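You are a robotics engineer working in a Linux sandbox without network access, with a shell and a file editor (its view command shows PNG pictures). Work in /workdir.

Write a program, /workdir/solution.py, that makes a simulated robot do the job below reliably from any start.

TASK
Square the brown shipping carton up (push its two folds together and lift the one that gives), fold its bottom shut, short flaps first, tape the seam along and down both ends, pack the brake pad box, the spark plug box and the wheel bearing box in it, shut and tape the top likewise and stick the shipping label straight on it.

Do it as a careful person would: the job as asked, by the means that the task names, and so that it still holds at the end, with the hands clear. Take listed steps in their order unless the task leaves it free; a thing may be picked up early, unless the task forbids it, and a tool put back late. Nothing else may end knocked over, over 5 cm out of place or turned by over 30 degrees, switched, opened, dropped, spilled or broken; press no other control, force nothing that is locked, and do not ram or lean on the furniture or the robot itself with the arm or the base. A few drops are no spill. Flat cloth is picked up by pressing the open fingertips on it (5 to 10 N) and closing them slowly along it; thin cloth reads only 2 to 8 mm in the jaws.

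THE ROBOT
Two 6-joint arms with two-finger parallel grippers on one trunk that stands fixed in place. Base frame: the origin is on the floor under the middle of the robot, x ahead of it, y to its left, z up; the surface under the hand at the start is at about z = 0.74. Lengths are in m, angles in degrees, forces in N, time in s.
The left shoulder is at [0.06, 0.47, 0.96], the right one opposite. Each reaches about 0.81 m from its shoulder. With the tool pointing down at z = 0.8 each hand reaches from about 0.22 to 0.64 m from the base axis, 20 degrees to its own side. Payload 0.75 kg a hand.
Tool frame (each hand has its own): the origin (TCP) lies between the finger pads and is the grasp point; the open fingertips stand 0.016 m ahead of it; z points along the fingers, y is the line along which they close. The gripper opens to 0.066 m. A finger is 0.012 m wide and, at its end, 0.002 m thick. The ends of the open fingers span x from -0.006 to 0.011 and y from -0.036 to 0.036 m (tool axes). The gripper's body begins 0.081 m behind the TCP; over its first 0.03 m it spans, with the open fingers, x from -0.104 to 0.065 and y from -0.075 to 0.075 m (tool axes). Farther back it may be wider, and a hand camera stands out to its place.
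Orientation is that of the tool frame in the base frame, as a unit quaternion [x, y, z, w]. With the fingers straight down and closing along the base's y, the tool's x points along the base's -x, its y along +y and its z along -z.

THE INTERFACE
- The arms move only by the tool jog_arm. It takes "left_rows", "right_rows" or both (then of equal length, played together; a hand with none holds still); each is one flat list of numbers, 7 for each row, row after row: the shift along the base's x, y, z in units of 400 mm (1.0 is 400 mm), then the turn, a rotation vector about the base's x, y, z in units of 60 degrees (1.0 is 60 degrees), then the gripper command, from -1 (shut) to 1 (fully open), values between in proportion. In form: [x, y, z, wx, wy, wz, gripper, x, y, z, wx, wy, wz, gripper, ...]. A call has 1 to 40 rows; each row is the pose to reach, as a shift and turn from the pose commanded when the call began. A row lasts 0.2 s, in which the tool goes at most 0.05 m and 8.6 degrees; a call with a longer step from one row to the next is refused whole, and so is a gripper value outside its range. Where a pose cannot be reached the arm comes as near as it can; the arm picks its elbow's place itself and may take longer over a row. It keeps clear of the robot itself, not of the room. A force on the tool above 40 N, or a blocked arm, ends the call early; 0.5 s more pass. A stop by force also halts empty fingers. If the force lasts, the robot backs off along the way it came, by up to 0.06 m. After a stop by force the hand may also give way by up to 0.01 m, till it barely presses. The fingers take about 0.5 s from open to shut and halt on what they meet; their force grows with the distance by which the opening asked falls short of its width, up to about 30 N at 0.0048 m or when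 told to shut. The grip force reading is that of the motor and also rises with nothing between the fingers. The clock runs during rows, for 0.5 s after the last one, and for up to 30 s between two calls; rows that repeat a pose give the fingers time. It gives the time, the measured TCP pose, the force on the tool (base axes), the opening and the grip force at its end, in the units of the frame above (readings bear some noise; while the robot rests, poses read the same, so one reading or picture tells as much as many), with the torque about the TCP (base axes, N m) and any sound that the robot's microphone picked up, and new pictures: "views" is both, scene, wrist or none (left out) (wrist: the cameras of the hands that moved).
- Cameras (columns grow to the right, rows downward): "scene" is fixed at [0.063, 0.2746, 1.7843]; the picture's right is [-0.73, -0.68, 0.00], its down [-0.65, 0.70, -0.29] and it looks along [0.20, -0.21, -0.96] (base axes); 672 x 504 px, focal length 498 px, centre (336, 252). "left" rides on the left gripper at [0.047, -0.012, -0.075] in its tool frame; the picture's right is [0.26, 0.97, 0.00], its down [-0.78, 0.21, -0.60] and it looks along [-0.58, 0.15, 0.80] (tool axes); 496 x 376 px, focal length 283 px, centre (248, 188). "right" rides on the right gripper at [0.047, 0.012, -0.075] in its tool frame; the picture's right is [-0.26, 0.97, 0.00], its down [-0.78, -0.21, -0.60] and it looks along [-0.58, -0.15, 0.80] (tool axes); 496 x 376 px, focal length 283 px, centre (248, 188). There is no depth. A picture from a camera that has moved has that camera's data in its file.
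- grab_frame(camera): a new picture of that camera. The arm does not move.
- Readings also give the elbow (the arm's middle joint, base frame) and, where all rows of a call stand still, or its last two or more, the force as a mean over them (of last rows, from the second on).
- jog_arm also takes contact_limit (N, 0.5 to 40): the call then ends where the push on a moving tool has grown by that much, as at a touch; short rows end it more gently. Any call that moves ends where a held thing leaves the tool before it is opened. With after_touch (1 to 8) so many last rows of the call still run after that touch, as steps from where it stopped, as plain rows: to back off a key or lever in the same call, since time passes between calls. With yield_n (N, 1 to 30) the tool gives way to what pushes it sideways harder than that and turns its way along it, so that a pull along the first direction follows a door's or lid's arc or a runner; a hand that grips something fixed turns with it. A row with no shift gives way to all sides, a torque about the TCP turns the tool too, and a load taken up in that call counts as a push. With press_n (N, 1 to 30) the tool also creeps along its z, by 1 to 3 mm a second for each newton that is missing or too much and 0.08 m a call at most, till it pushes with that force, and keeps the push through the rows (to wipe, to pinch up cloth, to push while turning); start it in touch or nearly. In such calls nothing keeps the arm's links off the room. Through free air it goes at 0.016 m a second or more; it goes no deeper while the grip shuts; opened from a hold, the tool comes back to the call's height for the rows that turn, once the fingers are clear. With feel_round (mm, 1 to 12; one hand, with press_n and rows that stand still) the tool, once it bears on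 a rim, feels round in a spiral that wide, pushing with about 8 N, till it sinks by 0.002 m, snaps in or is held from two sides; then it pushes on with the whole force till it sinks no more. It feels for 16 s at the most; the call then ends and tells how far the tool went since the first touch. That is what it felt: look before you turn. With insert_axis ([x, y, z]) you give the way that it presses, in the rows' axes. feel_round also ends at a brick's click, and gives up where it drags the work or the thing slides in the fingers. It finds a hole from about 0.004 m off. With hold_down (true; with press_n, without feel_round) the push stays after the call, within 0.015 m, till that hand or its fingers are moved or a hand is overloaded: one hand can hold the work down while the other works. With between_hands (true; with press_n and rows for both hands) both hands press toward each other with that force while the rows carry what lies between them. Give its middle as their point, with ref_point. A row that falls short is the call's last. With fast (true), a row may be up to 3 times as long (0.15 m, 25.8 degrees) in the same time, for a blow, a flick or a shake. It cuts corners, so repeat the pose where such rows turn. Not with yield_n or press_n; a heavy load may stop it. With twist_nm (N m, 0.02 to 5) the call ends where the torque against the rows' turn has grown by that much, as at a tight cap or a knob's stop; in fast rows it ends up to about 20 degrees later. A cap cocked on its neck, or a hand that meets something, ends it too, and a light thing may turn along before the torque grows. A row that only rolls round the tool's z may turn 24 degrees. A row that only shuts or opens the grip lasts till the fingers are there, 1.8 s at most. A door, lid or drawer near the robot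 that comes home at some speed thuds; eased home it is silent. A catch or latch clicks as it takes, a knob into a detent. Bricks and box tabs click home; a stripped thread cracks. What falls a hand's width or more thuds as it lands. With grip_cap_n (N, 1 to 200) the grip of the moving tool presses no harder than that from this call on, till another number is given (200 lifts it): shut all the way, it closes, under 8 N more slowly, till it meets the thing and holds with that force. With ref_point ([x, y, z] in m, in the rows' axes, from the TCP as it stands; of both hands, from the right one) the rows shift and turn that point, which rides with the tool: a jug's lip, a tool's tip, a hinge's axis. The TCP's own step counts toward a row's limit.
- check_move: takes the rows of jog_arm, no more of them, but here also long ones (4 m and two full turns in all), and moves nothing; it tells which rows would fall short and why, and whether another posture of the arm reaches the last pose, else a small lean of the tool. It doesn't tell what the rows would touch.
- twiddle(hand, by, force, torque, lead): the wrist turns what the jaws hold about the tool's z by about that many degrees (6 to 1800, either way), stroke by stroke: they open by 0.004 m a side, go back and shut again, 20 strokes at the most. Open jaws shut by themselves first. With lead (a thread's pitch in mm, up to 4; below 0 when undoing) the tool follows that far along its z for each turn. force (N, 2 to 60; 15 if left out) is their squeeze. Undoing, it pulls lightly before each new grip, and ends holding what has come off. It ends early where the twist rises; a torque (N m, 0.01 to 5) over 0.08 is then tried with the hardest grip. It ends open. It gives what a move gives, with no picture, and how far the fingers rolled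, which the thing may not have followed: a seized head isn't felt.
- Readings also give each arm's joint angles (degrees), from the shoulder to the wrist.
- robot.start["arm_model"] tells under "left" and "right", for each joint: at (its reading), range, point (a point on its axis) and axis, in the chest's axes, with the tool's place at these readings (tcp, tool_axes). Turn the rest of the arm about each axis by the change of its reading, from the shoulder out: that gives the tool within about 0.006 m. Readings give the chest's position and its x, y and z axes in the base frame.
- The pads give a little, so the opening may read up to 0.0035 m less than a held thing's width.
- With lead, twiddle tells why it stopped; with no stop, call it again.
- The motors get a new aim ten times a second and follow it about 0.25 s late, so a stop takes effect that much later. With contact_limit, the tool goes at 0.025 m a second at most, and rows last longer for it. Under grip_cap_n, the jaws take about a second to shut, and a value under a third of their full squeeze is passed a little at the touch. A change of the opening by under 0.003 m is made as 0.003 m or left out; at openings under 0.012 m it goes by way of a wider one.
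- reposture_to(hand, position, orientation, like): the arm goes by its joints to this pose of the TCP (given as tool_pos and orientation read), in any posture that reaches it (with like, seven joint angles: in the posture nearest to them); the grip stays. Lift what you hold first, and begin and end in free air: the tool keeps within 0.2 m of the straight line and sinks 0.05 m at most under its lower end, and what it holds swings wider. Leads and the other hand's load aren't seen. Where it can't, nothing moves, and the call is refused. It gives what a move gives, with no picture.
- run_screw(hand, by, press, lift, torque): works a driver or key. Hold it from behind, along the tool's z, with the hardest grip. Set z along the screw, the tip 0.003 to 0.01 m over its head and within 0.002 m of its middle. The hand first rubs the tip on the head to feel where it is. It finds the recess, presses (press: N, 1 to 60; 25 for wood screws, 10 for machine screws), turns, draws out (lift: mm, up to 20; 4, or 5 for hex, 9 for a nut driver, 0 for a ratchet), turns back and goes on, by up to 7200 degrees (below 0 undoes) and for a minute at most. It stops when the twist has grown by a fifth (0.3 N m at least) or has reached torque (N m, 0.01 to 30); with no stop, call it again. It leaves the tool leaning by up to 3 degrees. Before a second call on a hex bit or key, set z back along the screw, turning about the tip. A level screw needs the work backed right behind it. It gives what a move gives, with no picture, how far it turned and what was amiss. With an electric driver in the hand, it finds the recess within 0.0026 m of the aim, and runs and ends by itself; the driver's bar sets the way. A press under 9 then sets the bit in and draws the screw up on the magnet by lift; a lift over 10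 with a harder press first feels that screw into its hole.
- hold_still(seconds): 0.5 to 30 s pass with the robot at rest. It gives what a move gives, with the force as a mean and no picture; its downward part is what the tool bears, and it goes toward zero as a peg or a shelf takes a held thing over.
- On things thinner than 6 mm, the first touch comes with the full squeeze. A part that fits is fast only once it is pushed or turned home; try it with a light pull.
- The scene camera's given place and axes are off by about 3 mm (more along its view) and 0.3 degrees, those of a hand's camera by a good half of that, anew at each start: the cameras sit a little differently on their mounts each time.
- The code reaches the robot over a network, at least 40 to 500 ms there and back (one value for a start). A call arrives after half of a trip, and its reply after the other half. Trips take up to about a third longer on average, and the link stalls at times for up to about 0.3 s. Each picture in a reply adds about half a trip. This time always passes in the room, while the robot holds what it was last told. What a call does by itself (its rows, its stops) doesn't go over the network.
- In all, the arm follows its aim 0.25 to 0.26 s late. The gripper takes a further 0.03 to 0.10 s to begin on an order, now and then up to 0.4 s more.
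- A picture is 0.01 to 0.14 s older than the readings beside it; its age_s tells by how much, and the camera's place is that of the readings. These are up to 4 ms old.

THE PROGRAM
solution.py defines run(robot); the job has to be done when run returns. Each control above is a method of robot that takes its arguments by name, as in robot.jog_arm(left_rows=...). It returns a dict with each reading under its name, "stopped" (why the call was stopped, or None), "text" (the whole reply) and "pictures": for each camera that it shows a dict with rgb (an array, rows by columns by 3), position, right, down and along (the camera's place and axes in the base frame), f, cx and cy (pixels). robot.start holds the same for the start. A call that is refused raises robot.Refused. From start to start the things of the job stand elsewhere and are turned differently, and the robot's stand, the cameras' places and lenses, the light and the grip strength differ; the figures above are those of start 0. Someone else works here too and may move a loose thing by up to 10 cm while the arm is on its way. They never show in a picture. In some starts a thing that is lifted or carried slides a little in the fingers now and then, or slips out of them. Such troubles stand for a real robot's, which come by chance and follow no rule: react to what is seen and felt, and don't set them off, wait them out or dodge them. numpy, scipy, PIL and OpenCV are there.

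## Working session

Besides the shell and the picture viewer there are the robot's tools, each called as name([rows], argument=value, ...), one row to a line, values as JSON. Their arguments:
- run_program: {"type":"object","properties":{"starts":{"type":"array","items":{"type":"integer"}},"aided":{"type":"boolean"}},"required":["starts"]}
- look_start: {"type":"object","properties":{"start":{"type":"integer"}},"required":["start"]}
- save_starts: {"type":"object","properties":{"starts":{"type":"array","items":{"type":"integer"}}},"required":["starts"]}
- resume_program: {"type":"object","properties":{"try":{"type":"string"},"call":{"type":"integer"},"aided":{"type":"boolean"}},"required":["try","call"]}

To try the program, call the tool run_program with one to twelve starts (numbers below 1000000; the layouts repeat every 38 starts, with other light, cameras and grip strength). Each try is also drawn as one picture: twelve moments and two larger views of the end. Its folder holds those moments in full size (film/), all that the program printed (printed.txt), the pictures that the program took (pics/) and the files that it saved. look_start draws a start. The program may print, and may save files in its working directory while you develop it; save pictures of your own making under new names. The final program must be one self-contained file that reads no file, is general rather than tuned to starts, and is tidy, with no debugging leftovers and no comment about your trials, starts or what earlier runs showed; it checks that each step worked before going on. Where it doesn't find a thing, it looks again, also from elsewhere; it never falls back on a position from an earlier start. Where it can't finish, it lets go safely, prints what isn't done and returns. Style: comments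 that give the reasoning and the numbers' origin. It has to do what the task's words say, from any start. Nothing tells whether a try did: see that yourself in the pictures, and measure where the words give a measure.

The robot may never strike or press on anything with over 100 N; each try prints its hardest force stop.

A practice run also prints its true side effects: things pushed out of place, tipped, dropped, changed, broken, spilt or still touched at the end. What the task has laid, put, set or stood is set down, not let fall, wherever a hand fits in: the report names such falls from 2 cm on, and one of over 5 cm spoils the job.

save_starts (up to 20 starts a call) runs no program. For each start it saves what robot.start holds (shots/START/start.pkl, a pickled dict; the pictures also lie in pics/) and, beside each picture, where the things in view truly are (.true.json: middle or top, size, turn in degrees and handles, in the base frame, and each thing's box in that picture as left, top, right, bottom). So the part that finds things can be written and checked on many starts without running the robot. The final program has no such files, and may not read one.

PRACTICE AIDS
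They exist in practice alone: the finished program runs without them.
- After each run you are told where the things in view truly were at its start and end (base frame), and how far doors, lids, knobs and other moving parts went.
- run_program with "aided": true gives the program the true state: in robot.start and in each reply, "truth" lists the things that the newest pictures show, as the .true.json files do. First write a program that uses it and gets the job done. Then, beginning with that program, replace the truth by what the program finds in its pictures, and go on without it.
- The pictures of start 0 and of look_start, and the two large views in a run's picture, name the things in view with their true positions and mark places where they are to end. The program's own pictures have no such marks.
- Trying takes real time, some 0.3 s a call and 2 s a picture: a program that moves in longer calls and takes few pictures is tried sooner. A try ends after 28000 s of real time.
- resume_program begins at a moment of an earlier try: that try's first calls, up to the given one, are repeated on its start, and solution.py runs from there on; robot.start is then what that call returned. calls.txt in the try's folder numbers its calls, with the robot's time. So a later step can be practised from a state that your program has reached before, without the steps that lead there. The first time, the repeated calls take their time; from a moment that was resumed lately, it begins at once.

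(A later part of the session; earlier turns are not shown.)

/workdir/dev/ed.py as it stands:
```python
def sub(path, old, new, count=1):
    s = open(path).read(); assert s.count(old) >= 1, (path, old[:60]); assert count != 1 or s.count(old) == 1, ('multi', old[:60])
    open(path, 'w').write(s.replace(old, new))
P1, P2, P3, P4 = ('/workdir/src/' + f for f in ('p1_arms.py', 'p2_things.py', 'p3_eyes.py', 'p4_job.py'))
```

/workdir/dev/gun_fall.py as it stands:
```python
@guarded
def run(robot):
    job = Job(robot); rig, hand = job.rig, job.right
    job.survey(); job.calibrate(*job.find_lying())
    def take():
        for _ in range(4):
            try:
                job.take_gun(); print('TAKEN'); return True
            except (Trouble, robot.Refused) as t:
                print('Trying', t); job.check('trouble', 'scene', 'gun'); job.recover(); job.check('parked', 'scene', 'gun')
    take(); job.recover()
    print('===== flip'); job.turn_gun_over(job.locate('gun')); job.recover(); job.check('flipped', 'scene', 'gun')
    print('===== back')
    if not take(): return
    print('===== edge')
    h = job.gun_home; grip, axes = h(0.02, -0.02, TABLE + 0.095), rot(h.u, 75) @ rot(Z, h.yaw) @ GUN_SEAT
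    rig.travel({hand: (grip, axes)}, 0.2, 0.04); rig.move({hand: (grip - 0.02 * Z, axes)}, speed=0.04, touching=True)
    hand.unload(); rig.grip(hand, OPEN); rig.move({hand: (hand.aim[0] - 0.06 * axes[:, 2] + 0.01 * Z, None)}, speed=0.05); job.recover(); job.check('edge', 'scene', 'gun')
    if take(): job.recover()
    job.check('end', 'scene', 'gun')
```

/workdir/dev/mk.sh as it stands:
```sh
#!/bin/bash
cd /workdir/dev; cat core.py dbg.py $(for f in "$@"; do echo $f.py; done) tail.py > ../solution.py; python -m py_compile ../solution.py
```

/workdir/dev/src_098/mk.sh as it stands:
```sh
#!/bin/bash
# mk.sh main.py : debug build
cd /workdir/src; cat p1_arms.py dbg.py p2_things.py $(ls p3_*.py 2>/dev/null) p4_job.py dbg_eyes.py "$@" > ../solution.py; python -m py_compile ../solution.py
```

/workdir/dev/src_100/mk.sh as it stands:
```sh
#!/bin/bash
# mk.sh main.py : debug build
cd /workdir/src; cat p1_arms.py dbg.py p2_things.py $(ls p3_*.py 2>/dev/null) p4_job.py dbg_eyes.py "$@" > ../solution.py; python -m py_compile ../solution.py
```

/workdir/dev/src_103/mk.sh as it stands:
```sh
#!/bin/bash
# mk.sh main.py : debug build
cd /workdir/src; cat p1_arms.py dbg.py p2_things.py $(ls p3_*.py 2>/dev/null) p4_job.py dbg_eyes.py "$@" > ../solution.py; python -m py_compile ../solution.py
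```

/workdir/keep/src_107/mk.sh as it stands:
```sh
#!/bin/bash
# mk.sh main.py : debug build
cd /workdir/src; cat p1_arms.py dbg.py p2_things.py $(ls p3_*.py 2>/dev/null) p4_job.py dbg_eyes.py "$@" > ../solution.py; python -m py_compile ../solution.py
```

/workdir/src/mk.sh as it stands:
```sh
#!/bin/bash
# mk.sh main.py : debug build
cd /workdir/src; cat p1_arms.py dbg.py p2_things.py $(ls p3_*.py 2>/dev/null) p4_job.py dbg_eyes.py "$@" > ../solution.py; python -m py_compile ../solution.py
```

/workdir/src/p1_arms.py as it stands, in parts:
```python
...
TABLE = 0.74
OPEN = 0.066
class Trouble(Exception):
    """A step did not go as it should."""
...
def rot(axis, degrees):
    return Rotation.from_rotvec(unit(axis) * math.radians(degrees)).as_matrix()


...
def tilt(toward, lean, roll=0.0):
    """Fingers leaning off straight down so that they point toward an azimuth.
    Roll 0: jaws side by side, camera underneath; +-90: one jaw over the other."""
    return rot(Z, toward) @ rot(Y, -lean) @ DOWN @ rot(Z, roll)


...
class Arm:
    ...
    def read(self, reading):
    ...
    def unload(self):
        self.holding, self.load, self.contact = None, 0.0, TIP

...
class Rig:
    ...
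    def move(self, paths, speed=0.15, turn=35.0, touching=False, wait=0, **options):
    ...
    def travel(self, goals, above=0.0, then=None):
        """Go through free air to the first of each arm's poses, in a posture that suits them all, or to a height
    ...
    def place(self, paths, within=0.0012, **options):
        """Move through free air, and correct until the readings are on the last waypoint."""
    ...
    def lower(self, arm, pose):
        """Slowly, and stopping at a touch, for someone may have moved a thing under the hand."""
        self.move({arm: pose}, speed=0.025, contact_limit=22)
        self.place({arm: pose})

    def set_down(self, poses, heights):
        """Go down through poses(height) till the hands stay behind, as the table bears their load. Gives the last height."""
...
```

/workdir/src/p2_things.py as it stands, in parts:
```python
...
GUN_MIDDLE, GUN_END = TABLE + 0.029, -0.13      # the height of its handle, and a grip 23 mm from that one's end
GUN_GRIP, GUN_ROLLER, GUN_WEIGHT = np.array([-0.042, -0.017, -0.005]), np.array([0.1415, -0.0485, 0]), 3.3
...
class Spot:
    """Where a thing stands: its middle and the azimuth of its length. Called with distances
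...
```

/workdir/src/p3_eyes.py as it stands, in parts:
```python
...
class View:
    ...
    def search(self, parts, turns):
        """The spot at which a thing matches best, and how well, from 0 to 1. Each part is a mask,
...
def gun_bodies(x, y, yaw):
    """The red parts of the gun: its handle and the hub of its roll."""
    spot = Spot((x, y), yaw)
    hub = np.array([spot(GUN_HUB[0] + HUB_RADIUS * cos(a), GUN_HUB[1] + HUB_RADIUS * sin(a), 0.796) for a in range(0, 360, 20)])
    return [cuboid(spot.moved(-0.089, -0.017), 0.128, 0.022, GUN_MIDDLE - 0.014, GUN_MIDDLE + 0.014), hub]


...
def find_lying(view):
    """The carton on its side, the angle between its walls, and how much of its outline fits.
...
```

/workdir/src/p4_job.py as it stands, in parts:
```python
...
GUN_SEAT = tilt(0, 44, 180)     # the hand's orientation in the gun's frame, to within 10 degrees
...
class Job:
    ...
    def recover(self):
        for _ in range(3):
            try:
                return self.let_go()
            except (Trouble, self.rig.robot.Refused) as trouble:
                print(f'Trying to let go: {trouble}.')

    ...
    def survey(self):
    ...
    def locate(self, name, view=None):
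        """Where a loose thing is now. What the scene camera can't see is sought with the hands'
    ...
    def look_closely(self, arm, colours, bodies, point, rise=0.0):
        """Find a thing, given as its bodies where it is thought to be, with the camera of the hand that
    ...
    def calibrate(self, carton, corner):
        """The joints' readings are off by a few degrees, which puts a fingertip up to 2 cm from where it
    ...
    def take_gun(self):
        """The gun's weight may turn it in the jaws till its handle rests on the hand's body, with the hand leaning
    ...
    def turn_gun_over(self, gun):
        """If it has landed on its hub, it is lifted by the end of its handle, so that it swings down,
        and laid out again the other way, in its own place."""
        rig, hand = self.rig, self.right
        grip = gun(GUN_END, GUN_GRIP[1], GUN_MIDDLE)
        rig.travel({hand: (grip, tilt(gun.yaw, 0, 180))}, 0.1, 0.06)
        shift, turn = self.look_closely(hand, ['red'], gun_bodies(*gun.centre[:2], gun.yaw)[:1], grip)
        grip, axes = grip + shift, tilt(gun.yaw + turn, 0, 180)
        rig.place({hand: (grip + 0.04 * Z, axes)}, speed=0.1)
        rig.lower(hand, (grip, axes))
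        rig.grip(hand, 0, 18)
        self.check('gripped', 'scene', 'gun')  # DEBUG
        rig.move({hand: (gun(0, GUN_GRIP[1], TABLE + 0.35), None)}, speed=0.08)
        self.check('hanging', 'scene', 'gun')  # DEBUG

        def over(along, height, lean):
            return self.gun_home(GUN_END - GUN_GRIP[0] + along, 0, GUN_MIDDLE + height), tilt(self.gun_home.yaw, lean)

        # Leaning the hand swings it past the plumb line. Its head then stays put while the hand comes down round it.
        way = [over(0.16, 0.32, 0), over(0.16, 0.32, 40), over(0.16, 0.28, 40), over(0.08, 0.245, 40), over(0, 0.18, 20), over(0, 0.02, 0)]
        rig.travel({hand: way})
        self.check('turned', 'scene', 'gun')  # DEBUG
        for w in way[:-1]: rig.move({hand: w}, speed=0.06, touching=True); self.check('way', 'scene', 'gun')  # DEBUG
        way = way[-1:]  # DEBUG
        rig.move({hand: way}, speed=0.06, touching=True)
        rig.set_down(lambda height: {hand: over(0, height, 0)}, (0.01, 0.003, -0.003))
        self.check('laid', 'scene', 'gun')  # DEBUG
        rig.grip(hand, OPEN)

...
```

```bash
cd /workdir; cat > dev/gf.py <<'E'
import re,sys
for s in sys.argv[2:]:
    print('#####',s); pre=''
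    for l in open(f'/workdir/runs/{sys.argv[1]}_start{s}/printed.txt'):
        if l.startswith('--'): m=re.search(r' r lag (\[.*?\]) F (\[.*?\]) at (\[.*?\])',l); pre=l.split()[1]+' '+re.sub(r'\s+',' ',' '.join(m.groups()[::2])) if m else l[:80]
        elif l.startswith('  t'): m=re.search(r"\('red t', (.*?)\)",l); print(l.split()[1],pre,'|',m and m.group(1))
        elif l.startswith(('Trying','=====','TAKEN','close','REMARK','Trace','  File')) or (l.startswith('SEE gun') and ' 0.00' not in l[26:]): print(l[:130].rstrip())
        elif l.startswith('top'): print('top',{k:v for k,v in eval(l[4:]).items() if v>0.1})
E
python dev/gf.py 109 8 12 | head -120
```

```text
##### 8
SEE gun (0.4747,-0.3340,11.6) 0.99
SEE gun (0.4890,-0.3343,11.6) 0.98
SEE gun (0.4890,-0.3343,11.6) 1.00
top {'red': 0.73}
close -11 -2 0 -2.4 0.78
TAKEN
===== flip
SEE gun (0.4915,-0.3326,11.5) 0.99
close -9 2 0 -3.8 0.84
214.4 gripped [ 0 -2 0] [ 0.359 -0.37 0.754] | [0.485, -0.328, 0.769], 9.0, 0
219.9 hanging [0 0 0] [ 0.495 -0.349 1.072] | [0.515, -0.323, 0.949], 1.0, 87
226.2 turned [0 0 0] [ 0.511 -0.35 1.073] | [0.493, -0.364, 0.951], -162.0, 86
227.4 way [-2 -1 5] [ 0.513 -0.349 1.068] | [0.493, -0.362, 0.946], -172.0, 86
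229.6 way [ 1 -1 5] [ 0.52 -0.347 1.072] | [0.538, -0.353, 0.946], 11.0, 103
231.4 way [ 2 -1 2] [ 0.519 -0.347 1.035] | [0.538, -0.353, 0.909], 11.0, 104
233.9 way [ -3 1 -10] [ 0.445 -0.361 1.012] | [0.478, -0.364, 0.889], 13.0, 110
236.7 way [-1 -2 -5] [ 0.359 -0.373 0.939] | [0.449, -0.364, 0.851], 13.0, 141
242.9 laid [ 1 0 -8] [ 0.352 -0.375 0.765] | [0.481, -0.365, 0.767], 10.0, 176
255.1 flipped [0 0 0] [ 0.221 -0.581 1.044] | None
===== back
SEE gun (0.4828,-0.3331,5.7) 0.82
top {'white': 0.77}
close -10 10 0 2.0 0.51
REMARK 289.4 ["stopped in row 8 (right hand): the force on the tool changed by as much as was asked; the commanded pose now lies o
Trying stopped in row 8 (right hand): the force on the tool changed by as much as was asked; the commanded pose now lies on the ro
289.4 trouble [0 0 0] [ 0.345 -0.354 0.764] | [0.471, -0.344, 0.768], 8.0, 174
302.9 parked [0 0 0] [ 0.219 -0.58 1.044] | None
SEE gun (0.4742,-0.3139,2.7) 0.87
top {'white': 0.76}
close -9 4 0 4.6 0.51
REMARK 338.4 ["stopped in row 9 (right hand): the force on the tool changed by as much as was asked; the commanded pose now lies o
Trying stopped in row 9 (right hand): the force on the tool changed by as much as was asked; the commanded pose now lies on the ro
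338.4 trouble [0 0 0] [ 0.336 -0.333 0.765] | [0.461, -0.328, 0.767], 8.0, 176
351.9 parked [0 0 0] [ 0.221 -0.58 1.042] | None
SEE gun (0.4629,-0.2982,4.9) 0.71
REMARK 363.9 ['right hand out of reach, approached as far as the arm can: row 5 (row 5: joint 6 at its end (1 is at the shoulder);
top {'white': 0.8}
close -7 -1 0 3.8 0.51
REMARK 388.1 ["stopped in row 8 (right hand): the force on the tool changed by as much as was asked; the commanded pose now lies o
Trying stopped in row 8 (right hand): the force on the tool changed by as much as was asked; the commanded pose now lies on the ro
388.1 trouble [0 0 0] [ 0.329 -0.328 0.765] | [0.452, -0.312, 0.768], 13.0, 174
401.6 parked [0 0 0] [ 0.22 -0.581 1.044] | None
SEE gun (0.4514,-0.2832,9.7) 0.64
top {'white': 0.84}
close -7 -4 0 4.4 0.50
REMARK 436.8 ["stopped in row 8 (right hand): the force on the tool changed by as much as was asked; the commanded pose now lies o
Trying stopped in row 8 (right hand): the force on the tool changed by as much as was asked; the commanded pose now lies on the ro
436.8 trouble [0 0 0] [ 0.319 -0.326 0.765] | [0.443, -0.3, 0.767], 19.0, 175
450.4 parked [0 0 0] [ 0.221 -0.579 1.044] | None
##### 12
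SEE gun (0.4869,-0.2829,11.2) 1.00
SEE gun (0.4847,-0.2811,11.3) 1.00
SEE gun (0.4848,-0.2811,11.3) 1.00
REMARK 125.5 ["right hand out of reach, approached as far as the arm can: row 4 (row 4: the arm can't take that pose from this pos
top {'red': 0.8}
close -6 -2 0 -0.7 0.87
TAKEN
===== flip
SEE gun (0.4872,-0.2811,12.2) 0.98
close -6 1 0 -2.8 0.82
204.8 gripped [-1 -1 0] [ 0.36 -0.323 0.754] | [0.485, -0.281, 0.769], 11.0, 0
210.3 hanging [0 0 0] [ 0.49 -0.298 1.07 ] | [0.51, -0.276, 0.947], 6.0, 88
216.8 turned [0 0 0] [ 0.513 -0.294 1.075] | [0.497, -0.315, 0.953], -169.0, 86
218.1 way [-2 0 6] [ 0.514 -0.295 1.068] | [0.497, -0.315, 0.945], -171.0, 86
220.5 way [ 1 -1 6] [ 0.52 -0.292 1.071] | [0.543, -0.305, 0.945], 11.0, 105
222.4 way [3 0 1] [ 0.519 -0.293 1.036] | [0.541, -0.304, 0.909], 13.0, 105
225.1 way [-1 1 -8] [ 0.444 -0.308 1.01 ] | [0.48, -0.316, 0.888], 13.0, 112
228.0 way [ 0 -1 -3] [ 0.36 -0.322 0.938] | [0.451, -0.318, 0.851], 13.0, 141
234.4 laid [ 2 0 -10] [ 0.353 -0.324 0.767] | [0.481, -0.316, 0.767], 11.0, 176
246.6 flipped [0 0 0] [ 0.222 -0.582 1.044] | None
===== back
SEE gun (0.4763,-0.2786,8.6) 0.84
top {'white': 0.64}
close -6 11 0 1.4 0.57
292.6 gripped [3 0 1] [ 0.341 -0.304 0.752] | [0.469, -0.294, 0.767], 12.0, 176
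298.1 hanging [0 0 0] [ 0.478 -0.295 1.07 ] | [0.505, -0.307, 0.95], 15.0, 96
304.9 turned [0 0 0] [ 0.514 -0.295 1.075] | [0.489, -0.282, 0.956], -170.0, 99
306.1 way [-1 -1 6] [ 0.513 -0.294 1.068] | [0.496, -0.278, 0.945], -170.0, 95
308.4 way [ 2 -1 8] [ 0.52 -0.291 1.069] | [0.54, -0.269, 0.946], 12.0, 77
310.3 way [3 0 3] [ 0.519 -0.292 1.035] | [0.54, -0.27, 0.911], 12.0, 76
313.0 way [ 0 -2 -8] [ 0.443 -0.305 1.01 ] | [0.474, -0.281, 0.89], 11.0, 71
315.9 way [ 0 0 -3] [ 0.36 -0.323 0.937] | [0.448, -0.291, 0.855], 9.0, 40
323.3 laid [ 1 -1 -9] [ 0.354 -0.323 0.76 ] | [0.473, -0.282, 0.773], 11.0, 6
Trying the gun had to be turned the right way up first
325.8 trouble [ 2 0 -2] [ 0.353 -0.324 0.753] | [0.47, -0.283, 0.769], 11.0, 0
335.7 parked [0 0 0] [ 0.222 -0.58 1.045] | None
SEE gun (0.4727,-0.2827,12.7) 1.00
top {'red': 0.81}
close -5 -2 0 -0.7 0.90
TAKEN
===== edge
REMARK 413.3 ['heard: thud, thud']
414.6 edge [0 0 0] [ 0.22 -0.581 1.05 ] | [0.37, -0.691, 0.767], -180.0, 176
Trying the gun is not to be seen
453.1 trouble [0 1 0] [ 0.219 -0.579 1.046] | [0.37, -0.691, 0.767], -180.0, 176
459.6 parked [0 0 0] [ 0.219 -0.579 1.046] | [0.37, -0.691, 0.767], -180.0, 176
Trying the gun is not to be seen
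498.3 trouble [0 0 0] [ 0.219 -0.58 1.045] | [0.37, -0.691, 0.767], -180.0, 176
504.7 parked [0 0 0] [ 0.219 -0.58 1.045] | [0.37, -0.691, 0.767], -180.0, 176
Trying the gun is not to be seen
543.3 trouble [0 0 0] [ 0.22 -0.579 1.045] | [0.37, -0.691, 0.767], -180.0, 176
549.8 parked [0 0 0] [ 0.22 -0.579 1.045] | [0.37, -0.691, 0.767], -180.0, 176
Trying the gun is not to be seen
587.7 trouble [0 0 0] [ 0.22 -0.579 1.045] | [0.37, -0.691, 0.767], -180.0, 176
594.0 parked [0 0 0] [ 0.22 -0.579 1.045] | [0.37, -0.691, 0.767], -180.0, 176
594.0 end [0 0 0] [ 0.22 -0.579 1.045] | [0.37, -0.691, 0.767], -180.0, 176
```

```bash
cd /workdir; python dev/gf.py 109 29 | sed -n '/= back/,/= edge/p' | head -30; ls runs/109_start8/fit*; python - <<'E'
import cv2, numpy as np
ims=[cv2.imread(f'/workdir/runs/109_start8/fit{i:02d}.jpg') for i in (5,6)]
cv2.imwrite('/tmp/m.png', np.hstack(ims))
E
```

```text
===== back
SEE gun (0.5013,-0.3266,6.8) 0.80
top {'table': 0.25, 'white': 0.53}
close 5 9 0 1.7 0.49
Trying it is not where it was seen
291.8 trouble [0 0 0] [ 0.375 -0.358 0.812] | [0.508, -0.342, 0.767], 7.0, 175
304.4 parked [0 0 0] [ 0.223 -0.579 1.045] | None
SEE gun (0.5081,-0.3136,3.5) 0.87
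top {'table': 0.11, 'white': 0.61}
close -7 11 0 -2.5 0.52
341.2 gripped [0 0 0] [ 0.373 -0.327 0.753] | [0.499, -0.324, 0.767], 6.0, 176
REMARK 343.6 ['stopped in row 6 (right hand): the held thing left the tool; the commanded pose is now the measured one']
347.6 hanging [0 0 0] [ 0.513 -0.329 1.081] | [0.51, -0.328, 0.767], -1.0, 175
353.5 turned [0 0 0] [ 0.546 -0.342 1.074] | [0.508, -0.327, 0.767], -2.0, 176
354.4 way [-1 0 5] [ 0.547 -0.343 1.069] | [0.509, -0.325, 0.768], -2.0, 174
356.2 way [0 1 2] [ 0.555 -0.343 1.076] | [0.508, -0.325, 0.767], -2.0, 175
357.7 way [0 0 0] [ 0.556 -0.342 1.037] | [0.508, -0.323, 0.768], -2.0, 174
360.0 way [-2 1 1] [ 0.478 -0.355 1.001] | [0.507, -0.324, 0.767], -2.0, 176
362.6 way [-1 0 1] [ 0.394 -0.368 0.933] | [0.508, -0.321, 0.768], -2.0, 174
369.1 laid [1 1 1] [ 0.387 -0.37 0.75 ] | [0.506, -0.318, 0.767], -2.0, 175
Trying the gun had to be turned the right way up first
371.2 trouble [3 2 2] [ 0.385 -0.371 0.748] | [0.506, -0.319, 0.767], -3.0, 176
379.8 parked [0 0 0] [ 0.219 -0.577 1.046] | None
SEE gun (0.5115,-0.2909,-5.5) 0.87
top {'table': 0.2, 'white': 0.51}
close -4 12 0 -1.9 0.54
417.1 gripped [-1 -2 -1] [ 0.378 -0.282 0.755] | [0.5, -0.3, 0.767], -4.0, 176
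422.2 hanging [0 0 0] [ 0.511 -0.307 1.072] | [0.518, -0.315, 0.956], -11.0, 92
427.1 turned [0 0 0] [ 0.545 -0.343 1.073] | [0.539, -0.316, 0.957], -163.0, 91
428.0 way [-2 -1 6] [ 0.548 -0.343 1.067] | [0.542, -0.315, 0.951], -172.0, 91
runs/109_start8/fit01.jpg
runs/109_start8/fit02.jpg
runs/109_start8/fit03.jpg
runs/109_start8/fit04.jpg
runs/109_start8/fit05.jpg
runs/109_start8/fit06.jpg
runs/109_start8/fit07.jpg
runs/109_start8/fit08.jpg
runs/109_start8/fit09.jpg
```

View /tmp/m.png

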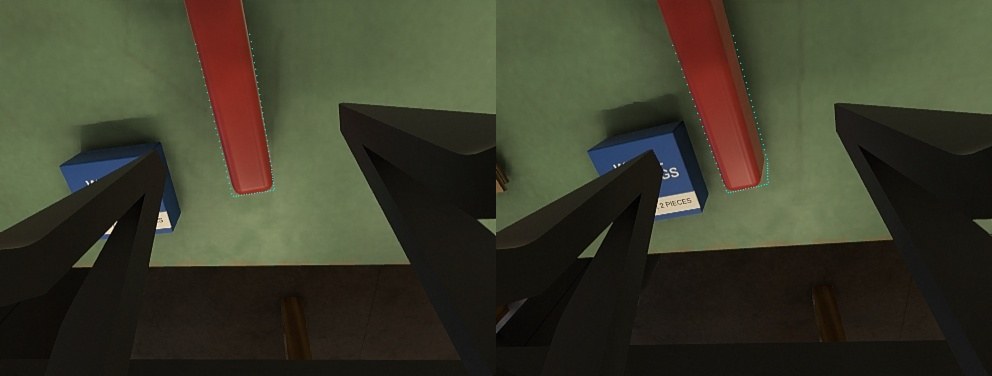

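```bash
cd /workdir; cat > /tmp/e.py <<'E'
exec(open('/workdir/dev/ed.py').read())
sub(P4, '''gun_bodies(*gun.centre[:2], gun.yaw)[:1], grip)
        grip, axes = grip + shift, tilt(gun.yaw + turn, 0, 180)
        rig.place({hand: (grip + 0.04 * Z, axes)}, speed=0.1)
        rig.lower(hand, (grip, axes))
        rig.grip(hand, 0, 18)
''', '''gun_bodies(*gun.centre[:2], gun.yaw)[:1], grip, 0.005)
        grip, axes = np.maximum(grip + shift, [0, -1, TABLE + 0.021]), tilt(gun.yaw + turn, 0, 180)
        rig.place({hand: (grip + 0.04 * Z, axes, 0.044)}, speed=0.1)
        rig.lower(hand, (grip, axes))
        rig.grip(hand, 0)
''')
sub(P4, '''        self.check('hanging', 'scene', 'gun')  # DEBUG
''', '''        self.check('hanging', 'scene', 'gun')  # DEBUG
        if hand.width < 0.01:
            raise Trouble('the hand has lost the handle')
''')
sub(P4, '''        self.check('turned', 'scene', 'gun')  # DEBUG
        for w in way[:-1]: rig.move({hand: w}, speed=0.06, touching=True); self.check('way', 'scene', 'gun')  # DEBUG
        way = way[-1:]  # DEBUG
''', '')
sub('/workdir/dev/gun_fall.py', "hand.aim[0] - 0.06 * axes[:, 2] + 0.01 * Z, None)}, speed=0.05);", "hand.aim[0] - 0.1 * h.v, None)}, speed=0.05); job.check('let go', 'scene', 'gun');")
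sub('/workdir/dev/gun_fall.py', "    hand.unload(); rig.grip", "    job.check('on edge', 'scene', 'gun'); hand.unload(); rig.set_down(lambda z: {hand: (grip - z * Z, axes)}, np.arange(0.025, 0.056, 0.006)); job.check('on edge', 'scene', 'gun'); rig.grip")
E
python /tmp/e.py; src/mk.sh /workdir/dev/gun_fall.py
```

```text
(no output)
```

run_program(starts=[8,29], aided=true)

```text
start 8: the program ran to its end; ended at 495 s after 201 calls; force stops 0; side effects: none; picture: runs/110_start8/film.png
truly, at the start (base frame, m): brown shipping carton middle [0.458, 0.105, 0.742], turned -90.0 degrees; brake pad box middle [0.38, 0.299, 0.755], turned 151.0 degrees; brown shipping carton inside top [0.413, 0.105, 0.828], turned -90.0 degrees; spark plug box middle [0.537, 0.257, 0.752], turned 174.0 degrees; wheel bearing box middle [0.323, -0.29, 0.752], turned -84.0 degrees; shipping label middle [0.543, 0.355, 0.815], turned -90.0 degrees; brown shipping carton back bottom flap middle [0.364, -0.065, 0.752], turned to 0.0 degrees (shut 90.0, open 0.0); brown shipping carton front bottom flap middle [0.364, 0.105, 0.742], turned to 0.0 degrees (shut 90.0, open 0.0); brown shipping carton back wall middle [0.458, -0.065, 0.752], turned to 178.0 degrees (shut 90.0, open 0.0); brown shipping carton left bottom flap middle [0.368, 0.14, 0.749], turned to 0.0 degrees (shut 90.0, open 0.0); label feeder middle [0.569, 0.355, 0.777], turned -90.0 degrees; brown shipping carton left wall middle [0.458, 0.14, 0.749], turned to 2.0 degrees (shut 90.0, open 0.0); brown shipping carton back top flap middle [0.552, -0.065, 0.752], turned to 0.0 degrees (shut 90.0, open 0.0); brown shipping carton front top flap middle [0.552, 0.105, 0.742], turned to 0.0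 degrees (shut 90.0, open 0.0); brown shipping carton left top flap middle [0.548, 0.14, 0.749], turned to 0.0 degrees (shut 90.0, open 0.0); red tape gun middle [0.482, -0.331, 0.769], turned 10.0 degrees
truly, at the end (base frame, m): brown shipping carton middle [0.458, 0.105, 0.742], turned -90.0 degrees; brake pad box middle [0.38, 0.299, 0.755], turned 151.0 degrees; brown shipping carton inside top [0.413, 0.105, 0.828], turned -90.0 degrees; spark plug box middle [0.537, 0.257, 0.752], turned 174.0 degrees; wheel bearing box middle [0.321, -0.282, 0.752], turned -82.0 degrees; shipping label middle [0.543, 0.355, 0.815], turned -90.0 degrees
truly, parts that move: brown shipping carton back bottom flap turns from 90 (shut) to 0 (open) degrees: 0 at the start, 0 to 0 on the way, 0 at the end; brown shipping carton front bottom flap turns from 90 (shut) to 0 (open) degrees: 0 at the start, 0 to 0 on the way, 0 at the end; brown shipping carton back wall turns from 90 (shut) to 0 (open) degrees: 178 at the start, 178 to 178 on the way, 178 at the end; brown shipping carton left bottom flap turns from 90 (shut) to 0 (open) degrees: 0 at the start, 0 to 0 on the way, 0 at the end; brown shipping carton left wall turns from 90 (shut) to 0 (open) degrees: 2 at the start, 2 to 2 on the way, 2 at the end; brown shipping carton back top flap turns from 90 (shut) to 0 (open) degrees: 0 at the start, 0 to 0 on the way, 0 at the end; brown shipping carton front top flap turns from 90 (shut) to 0 (open) degrees: 0 at the start, 0 to 0 on the way, 0 at the end; brown shipping carton left top flap turns from 90 (shut) to 0 (open) degrees: 0 at the start, 0 to 0 on the way, 0 at the end

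start 29: the program ran to its end; ended at 436 s after 186 calls; force stops 0; side effects: none; picture: runs/110_start29/film.png
truly, at the start (base frame, m): brown shipping carton middle [0.467, 0.087, 0.742], turned -94.0 degrees; brake pad box middle [0.437, 0.303, 0.755], turned 132.0 degrees; brown shipping carton inside top [0.423, 0.09, 0.828], turned -94.0 degrees; spark plug box middle [0.394, 0.446, 0.752], turned -49.0 degrees; wheel bearing box middle [0.307, -0.273, 0.752], turned -85.0 degrees; shipping label middle [0.592, 0.348, 0.815], turned -84.0 degrees; brown shipping carton back bottom flap middle [0.36, -0.075, 0.752], turned to 0.0 degrees (shut 90.0, open 0.0); brown shipping carton back wall middle [0.454, -0.083, 0.752], turned to 178.0 degrees (shut 90.0, open 0.0); brown shipping carton front bottom flap middle [0.373, 0.094, 0.742], turned to 0.0 degrees (shut 90.0, open 0.0); brown shipping carton left bottom flap middle [0.38, 0.129, 0.749], turned to 0.0 degrees (shut 90.0, open 0.0); brown shipping carton back top flap middle [0.547, -0.09, 0.752], turned to 0.0 degrees (shut 90.0, open 0.0); brown shipping carton left wall middle [0.47, 0.122, 0.749], turned to 2.0 degrees (shut 90.0, open 0.0); brown shipping carton front top flap middle [0.561, 0.079, 0.742], turned to 0.0 degrees (shut 90.0, open 0.0); brown shipping carton left top flap middle [0.559, 0.115, 0.749], turned to 0.0 degrees (shut 90.0, open 0.0); label feeder middle [0.618, 0.351, 0.777], turned -84.0 degrees; red tape gun middle [0.518, -0.322, 0.769], turned 9.0 degrees
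truly, at the end (base frame, m): brake pad box middle [0.437, 0.303, 0.755], turned 132.0 degrees; brown shipping carton inside top [0.423, 0.09, 0.828], turned -94.0 degrees; spark plug box middle [0.394, 0.446, 0.752], turned -49.0 degrees; wheel bearing box middle [0.307, -0.273, 0.752], turned -85.0 degrees; shipping label middle [0.592, 0.348, 0.815], turned -84.0 degrees
truly, parts that move: brown shipping carton back bottom flap turns from 90 (shut) to 0 (open) degrees: 0 at the start, 0 to 0 on the way, 0 at the end; brown shipping carton back wall turns from 90 (shut) to 0 (open) degrees: 178 at the start, 178 to 178 on the way, 178 at the end; brown shipping carton front bottom flap turns from 90 (shut) to 0 (open) degrees: 0 at the start, 0 to 0 on the way, 0 at the end; brown shipping carton left bottom flap turns from 90 (shut) to 0 (open) degrees: 0 at the start, 0 to 0 on the way, 0 at the end; brown shipping carton back top flap turns from 90 (shut) to 0 (open) degrees: 0 at the start, 0 to 0 on the way, 0 at the end; brown shipping carton left wall turns from 90 (shut) to 0 (open) degrees: 2 at the start, 2 to 2 on the way, 2 at the end; brown shipping carton front top flap turns from 90 (shut) to 0 (open) degrees: 0 at the start, 0 to 0 on the way, 0 at the end; brown shipping carton left top flap turns from 90 (shut) to 0 (open) degrees: 0 at the start, 0 to 0 on the way, 0 at the end
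```

```bash
cd /workdir; for s in 8 29; do python dev/gf.py 110 $s | sed -n '/= back/,$p' | grep -v parked | head -40; done
```

```text
===== back
SEE gun (0.4830,-0.3326,5.0) 0.75
top {'white': 0.77}
close -24 14 -26 2.3 0.62
297.6 gripped [0 2 0] [ 0.332 -0.349 0.745] | [0.47, -0.345, 0.767], 7.0, 176
303.2 hanging [0 0 0] [ 0.482 -0.35 1.067] | [0.541, -0.352, 0.948], 7.0, 110
323.1 laid [ -1 -1 -11] [ 0.354 -0.374 0.762] | [0.481, -0.329, 0.773], 10.0, 6
Trying the gun had to be turned the right way up first
326.3 trouble [ -1 -1 -11] [ 0.354 -0.374 0.762] | [0.479, -0.329, 0.769], 11.0, 0
SEE gun (0.4862,-0.3326,12.4) 0.99
top {'red': 0.74}
close -11 -2 0 -2.2 0.85
TAKEN
===== edge
394.8 on [-2 4 0] [ 0.648 -0.365 0.785] | [0.511, -0.362, 0.832], 14.0, 75
399.7 on [ 1 4 -11] [ 0.471 -0.369 0.8 ] | [0.508, -0.364, 0.821], 14.0, 77
404.6 let [0 0 0] [ 0.49 -0.439 0.801] | [0.482, -0.338, 0.769], 34.0, 0
420.6 edge [0 0 0] [ 0.221 -0.579 1.042] | None
SEE gun (0.4888,-0.3415,35.6) 0.98
top {'red': 0.79}
close -11 -4 0 -2.1 0.89
TAKEN
494.2 end [0 0 0] [ 0.22 -0.581 1.041] | None
===== back
SEE gun (0.5132,-0.3286,5.1) 0.83
top {'table': 0.18, 'white': 0.59}
close -23 12 -31 2.9 0.69
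254.3 gripped [1 2 0] [ 0.361 -0.347 0.745] | [0.505, -0.338, 0.767], 7.0, 176
259.7 hanging [0 0 0] [ 0.514 -0.344 1.071] | [0.549, -0.346, 0.941], 10.0, 99
278.8 laid [ 1 -1 -11] [ 0.387 -0.368 0.761] | [0.521, -0.322, 0.773], 9.0, 6
Trying the gun had to be turned the right way up first
280.9 trouble [ 2 0 -3] [ 0.386 -0.369 0.753] | [0.519, -0.323, 0.769], 9.0, 0
SEE gun (0.5224,-0.3285,11.0) 1.00
top {'red': 0.7}
close -9 -3 0 -1.1 0.89
TAKEN
===== edge
344.5 on [-1 3 -1] [ 0.682 -0.358 0.786] | [0.546, -0.354, 0.83], 17.0, 75
347.5 on [ 1 3 -5] [ 0.506 -0.362 0.8 ] | [0.544, -0.356, 0.818], 17.0, 77
351.9 let [0 0 0] [ 0.524 -0.452 0.8 ] | [0.514, -0.355, 0.769], 41.0, 0
367.2 edge [0 0 0] [ 0.219 -0.577 1.044] | None
SEE gun (0.5166,-0.3614,42.6) 0.98
top {'red': 0.65}
close -11 -1 0 -0.6 0.86
TAKEN
REMARK 421.4 ['heard: thud', 'stopped in row 9 (right hand): the held thing left the tool; the commanded pose is now the measured
Trying to let go: stopped in row 9 (right hand): the held thing left the tool; the commanded pose is now the measured one.
435.8 end [0 0 0] [ 0.221 -0.579 1.041] | None
```

```bash
cd /workdir; cat > /tmp/e.py <<'E'
exec(open('/workdir/dev/ed.py').read())
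sub(P4, '''        grip = gun(GUN_END, GUN_GRIP[1], GUN_MIDDLE)
        rig.travel({hand: (grip, tilt(gun.yaw, 0, 180))}, 0.1, 0.06)
        shift, turn = self.look_closely(hand, ['red'], gun_bodies(*gun.centre[:2], gun.yaw)[:1], grip, 0.005)
        grip, axes = np.maximum(grip + shift, [0, -1, TABLE + 0.021]), tilt(gun.yaw + turn, 0, 180)
''', '''        handle = gun_bodies(*gun.centre[:2], gun.yaw)[0] - 0.013 * Z       # that way up, its end rests on the table
        grip = gun(GUN_END, GUN_GRIP[1], TABLE + 0.021)
        rig.travel({hand: (grip, tilt(gun.yaw, 0, 180))}, 0.12)
        shift, turn = self.look_closely(hand, ['red'], [handle], grip)
        grip, axes = grip + shift, tilt(gun.yaw + turn, 0, 180)
''')
s=open('/workdir/dev/gun_fall.py').read(); i=s.index("    h = job.gun_home"); j=s.index("    if take(): job.recover()")
open('/workdir/dev/gun_fall.py','w').write(s[:i]+'''    h = job.gun_home; grip, axes = h(0.04, -0.02, TABLE + 0.088), rot(h.u, 91) @ rot(Z, h.yaw) @ GUN_SEAT
    rig.travel({hand: (grip, axes)}, 0.2, 0.03); rig.move({hand: (grip, axes)}, speed=0.04, touching=True)
    job.check('onedge', 'scene', 'gun'); hand.unload(); rig.grip(hand, 0.03); rig.grip(hand, 0.045); rig.grip(hand, OPEN); job.check('open', 'scene', 'gun')
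    rig.move({hand: (hand.aim[0] - 0.135 * h.u - 0.01 * h.v, None)}, speed=0.03); job.check('letgo', 'scene', 'gun'); job.recover(); job.check('edge', 'scene', 'gun')
'''+s[j:])
E
python /tmp/e.py; src/mk.sh /workdir/dev/gun_fall.py
```

```text
(no output)
```

run_program(starts=[9,29], aided=true)

```text
start 9: the program ran to its end; ended at 441 s after 180 calls; force stops 0; side effects: none; picture: runs/111_start9/film.png
truly, at the start (base frame, m): brown shipping carton middle [0.363, 0.169, 0.742], turned -78.0 degrees; brake pad box middle [0.427, 0.396, 0.755], turned -38.0 degrees; brown shipping carton inside top [0.32, 0.16, 0.828], turned -78.0 degrees; spark plug box middle [0.311, 0.361, 0.752], turned 68.0 degrees; wheel bearing box middle [0.264, -0.198, 0.752], turned -86.0 degrees; shipping label middle [0.559, 0.378, 0.815], turned -97.0 degrees; brown shipping carton back bottom flap middle [0.306, -0.016, 0.752], turned to 0.0 degrees (shut 90.0, open 0.0); brown shipping carton back wall middle [0.398, 0.003, 0.752], turned to 178.0 degrees (shut 90.0, open 0.0); label feeder middle [0.585, 0.374, 0.777], turned -97.0 degrees; brown shipping carton front bottom flap middle [0.272, 0.15, 0.742], turned to 0.0 degrees (shut 90.0, open 0.0); brown shipping carton left top flap middle [0.444, 0.222, 0.749], turned to 0.0 degrees (shut 90.0, open 0.0); brown shipping carton left wall middle [0.356, 0.203, 0.749], turned to 2.0 degrees (shut 90.0, open 0.0); brown shipping carton left bottom flap middle [0.268, 0.185, 0.749], turned to 0.0 degrees (shut 90.0, open 0.0); brown shipping carton back top flap middle [0.49, 0.022, 0.752], turned to 0.0 degrees (shut 90.0, open 0.0); brown shipping carton front top flap middle [0.455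, 0.188, 0.742], turned to 0.0 degrees (shut 90.0, open 0.0)
truly, at the end (base frame, m): brake pad box middle [0.427, 0.396, 0.755], turned -38.0 degrees; brown shipping carton inside top [0.32, 0.16, 0.828], turned -78.0 degrees; spark plug box middle [0.311, 0.361, 0.752], turned 68.0 degrees; wheel bearing box middle [0.264, -0.198, 0.752], turned -86.0 degrees; shipping label middle [0.559, 0.378, 0.815], turned -97.0 degrees
truly, parts that move: brown shipping carton back bottom flap turns from 90 (shut) to 0 (open) degrees: 0 at the start, 0 to 0 on the way, 0 at the end; brown shipping carton back wall turns from 90 (shut) to 0 (open) degrees: 178 at the start, 178 to 178 on the way, 178 at the end; brown shipping carton front bottom flap turns from 90 (shut) to 0 (open) degrees: 0 at the start, 0 to 0 on the way, 0 at the end; brown shipping carton left top flap turns from 90 (shut) to 0 (open) degrees: 0 at the start, 0 to 0 on the way, 0 at the end; brown shipping carton left wall turns from 90 (shut) to 0 (open) degrees: 2 at the start, 2 to 2 on the way, 2 at the end; brown shipping carton left bottom flap turns from 90 (shut) to 0 (open) degrees: 0 at the start, 0 to 0 on the way, 0 at the end; brown shipping carton back top flap turns from 90 (shut) to 0 (open) degrees: 0 at the start, 0 to 0 on the way, 0 at the end; brown shipping carton front top flap turns from 90 (shut) to 0 (open) degrees: 0 at the start, 0 to 0 on the way, 0 at the end

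start 29: the program ran to its end; ended at 521 s after 241 calls; force stops 0; side effects: sp gun is still touched; picture: runs/111_start29/film.png
truly, at the start (base frame, m): brown shipping carton middle [0.467, 0.087, 0.742], turned -94.0 degrees; brake pad box middle [0.437, 0.303, 0.755], turned 132.0 degrees; brown shipping carton inside top [0.423, 0.09, 0.828], turned -94.0 degrees; spark plug box middle [0.394, 0.446, 0.752], turned -49.0 degrees; wheel bearing box middle [0.307, -0.273, 0.752], turned -85.0 degrees; shipping label middle [0.592, 0.348, 0.815], turned -84.0 degrees; brown shipping carton back bottom flap middle [0.36, -0.075, 0.752], turned to 0.0 degrees (shut 90.0, open 0.0); brown shipping carton back wall middle [0.454, -0.083, 0.752], turned to 178.0 degrees (shut 90.0, open 0.0); brown shipping carton front bottom flap middle [0.373, 0.094, 0.742], turned to 0.0 degrees (shut 90.0, open 0.0); brown shipping carton left bottom flap middle [0.38, 0.129, 0.749], turned to 0.0 degrees (shut 90.0, open 0.0); brown shipping carton back top flap middle [0.547, -0.09, 0.752], turned to 0.0 degrees (shut 90.0, open 0.0); brown shipping carton left wall middle [0.47, 0.122, 0.749], turned to 2.0 degrees (shut 90.0, open 0.0); brown shipping carton front top flap middle [0.561, 0.079, 0.742], turned to 0.0 degrees (shut 90.0, open 0.0); brown shipping carton left top flap middle [0.559, 0.115, 0.749], turned to 0.0 degrees (shut 90.0, open 0.0); label feeder middle [0.618, 0.351, 0.777], turned -84.0 degrees; red tape gun middle [0.518, -0.322, 0.769], turned 9.0 degrees
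truly, at the end (base frame, m): brown shipping carton middle [0.467, 0.087, 0.742], turned -94.0 degrees; brake pad box middle [0.437, 0.303, 0.755], turned 132.0 degrees; brown shipping carton inside top [0.423, 0.09, 0.828], turned -94.0 degrees; spark plug box middle [0.394, 0.446, 0.752], turned -49.0 degrees; wheel bearing box middle [0.307, -0.273, 0.752], turned -85.0 degrees; shipping label middle [0.592, 0.348, 0.815], turned -84.0 degrees; red tape gun middle [0.209, -0.609, 0.755], turned -18.0 degrees
truly, parts that move: brown shipping carton back bottom flap turns from 90 (shut) to 0 (open) degrees: 0 at the start, 0 to 0 on the way, 0 at the end; brown shipping carton back wall turns from 90 (shut) to 0 (open) degrees: 178 at the start, 178 to 178 on the way, 178 at the end; brown shipping carton front bottom flap turns from 90 (shut) to 0 (open) degrees: 0 at the start, 0 to 0 on the way, 0 at the end; brown shipping carton left bottom flap turns from 90 (shut) to 0 (open) degrees: 0 at the start, 0 to 0 on the way, 0 at the end; brown shipping carton back top flap turns from 90 (shut) to 0 (open) degrees: 0 at the start, 0 to 0 on the way, 0 at the end; brown shipping carton left wall turns from 90 (shut) to 0 (open) degrees: 2 at the start, 2 to 2 on the way, 2 at the end; brown shipping carton front top flap turns from 90 (shut) to 0 (open) degrees: 0 at the start, 0 to 0 on the way, 0 at the end; brown shipping carton left top flap turns from 90 (shut) to 0 (open) degrees: 0 at the start, 0 to 0 on the way, 0 at the end
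```

```bash
cd /workdir; for s in 9 29; do python dev/gf.py 111 $s | sed -n '/= back/,$p' | grep -v parked | head -40; done
```

```text
===== back
SEE gun (0.4894,-0.2484,0.9) 0.84
top {'white': 0.72}
close 2 16 0 4.6 0.87
256.6 gripped [1 1 0] [ 0.36 -0.252 0.745] | [0.485, -0.27, 0.767], 3.0, 174
261.9 hanging [0 0 0] [ 0.488 -0.264 1.069] | [0.547, -0.288, 0.961], 4.0, 115
281.0 laid [ 0 0 -10] [ 0.381 -0.277 0.76 ] | [0.497, -0.258, 0.773], 5.0, 6
Trying the gun had to be turned the right way up first
283.1 trouble [ 1 2 -3] [ 0.38 -0.279 0.753] | [0.494, -0.258, 0.769], 6.0, 0
SEE gun (0.4927,-0.2534,7.4) 0.98
REMARK 304.1 ["right hand out of reach, approached as far as the arm can: row 5 (row 5: the arm can't take that pose from this pos
REMARK 304.9 ["right hand out of reach, approached as far as the arm can: row 1 (row 1: the arm can't take that pose from this pos
top {'red': 0.58}
close 4 9 0 -0.8 0.65
TAKEN
===== edge
350.5 onedge [-1 0 0] [ 0.694 -0.265 0.797] | [0.549, -0.296, 0.849], 0.0, 92
355.9 open [0 0 4] [ 0.52 -0.27 0.825] | [0.553, -0.301, 0.819], 2.0, 103
361.2 letgo [0 0 0] [ 0.388 -0.297 0.824] | [0.42, -0.326, 0.818], 2.0, 102
REMARK 375.1 ['heard: thud']
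376.1 edge [0 0 0] [ 0.222 -0.578 1.048] | [0.295, -0.622, 0.769], 15.0, 5
SEE gun (0.2915,-0.6182,20.7) 0.82 err -4 4 6
top {}
close 19 6 0 -4.1 0.79
TAKEN
440.4 end [0 0 0] [ 0.22 -0.578 1.043] | None
===== back
SEE gun (0.4980,-0.3262,6.6) 0.81
top {'table': 0.2, 'white': 0.42}
close -0 10 0 0.5 0.92
245.1 gripped [1 0 0] [ 0.369 -0.348 0.744] | [0.502, -0.342, 0.767], 7.0, 176
250.4 hanging [0 0 0] [ 0.499 -0.344 1.072] | [0.535, -0.346, 0.953], 9.0, 99
268.1 laid [ 1 0 -7] [ 0.387 -0.368 0.764] | [0.511, -0.324, 0.773], 9.0, 6
Trying the gun had to be turned the right way up first
270.2 trouble [ 2 0 -2] [ 0.385 -0.368 0.758] | [0.508, -0.324, 0.769], 10.0, 0
SEE gun (0.5122,-0.3299,11.3) 1.00
top {'red': 0.78}
close -9 -3 0 -0.9 0.88
TAKEN
===== edge
334.4 onedge [-1 1 0] [ 0.7 -0.345 0.796] | [0.567, -0.354, 0.844], 17.0, 91
339.6 open [0 1 4] [ 0.526 -0.357 0.824] | [0.571, -0.348, 0.816], 17.0, 90
344.9 letgo [0 0 0] [ 0.395 -0.387 0.824] | [0.44, -0.381, 0.815], 17.0, 90
359.7 edge [0 0 0] [ 0.219 -0.578 1.05 ] | [0.21, -0.608, 0.756], -16.0, 98
Trying the gun is not to be seen
394.3 trouble [0 1 0] [ 0.22 -0.581 1.047] | [0.209, -0.609, 0.755], -17.0, 98
Trying the gun is not to be seen
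434.3 trouble [0 0 0] [ 0.218 -0.578 1.046] | [0.209, -0.609, 0.755], -17.0, 98
Trying the gun is not to be seen
474.9 trouble [0 0 0] [ 0.219 -0.58 1.044] | [0.209, -0.609, 0.755], -18.0, 98
Trying the gun is not to be seen
515.2 trouble [0 0 0] [ 0.22 -0.578 1.045] | [0.209, -0.609, 0.755], -18.0, 98
520.8 end [0 0 0] [ 0.22 -0.578 1.045] | [0.209, -0.609, 0.755], -18.0, 98
```

```bash
cd /workdir; cat > dev/gun_fall2.py <<'E'
@guarded
def run(robot):
    job = Job(robot); rig, hand = job.rig, job.right
    job.survey(); job.calibrate(*job.find_lying())
    def take():
        for _ in range(3):
            try:
                job.take_gun(); print('TAKEN'); return True
            except (Trouble, robot.Refused) as t:
                print('Trying', t); job.check('trouble', 'scene', 'gun'); job.recover(); job.check('parked', 'scene', 'gun')
    gun = job.locate('gun'); job.gun_home = Spot(gun(*GUN_GRIP), gun.yaw)
    print('===== back')
    grip, axes = gun(GUN_END, -0.017, GUN_MIDDLE), tilt(gun.yaw, 0)
    rig.travel({hand: (grip, axes, 0.05)}, 0.1); rig.lower(hand, (grip, axes)); rig.grip(hand, 0)
    rig.move({hand: [(grip + 0.04 * Z, None), (grip + 0.04 * Z - 0.06 * gun.v, rot(gun.u, 76) @ axes)]}, speed=0.04, turn=20, touching=True)
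    job.check('onedge', 'scene', 'gun'); rig.grip(hand, 0.035); rig.grip(hand, OPEN); job.check('open', 'scene', 'gun')
    rig.move({hand: (hand.aim[0] - 0.08 * gun.u, None)}, speed=0.05); job.check('letgo', 'scene', 'gun'); job.recover(); job.check('edge', 'scene', 'gun')
    if take(): job.recover()
    job.check('end', 'scene', 'gun')
E
src/mk.sh /workdir/dev/gun_fall2.py
```

```text
(no output)
```

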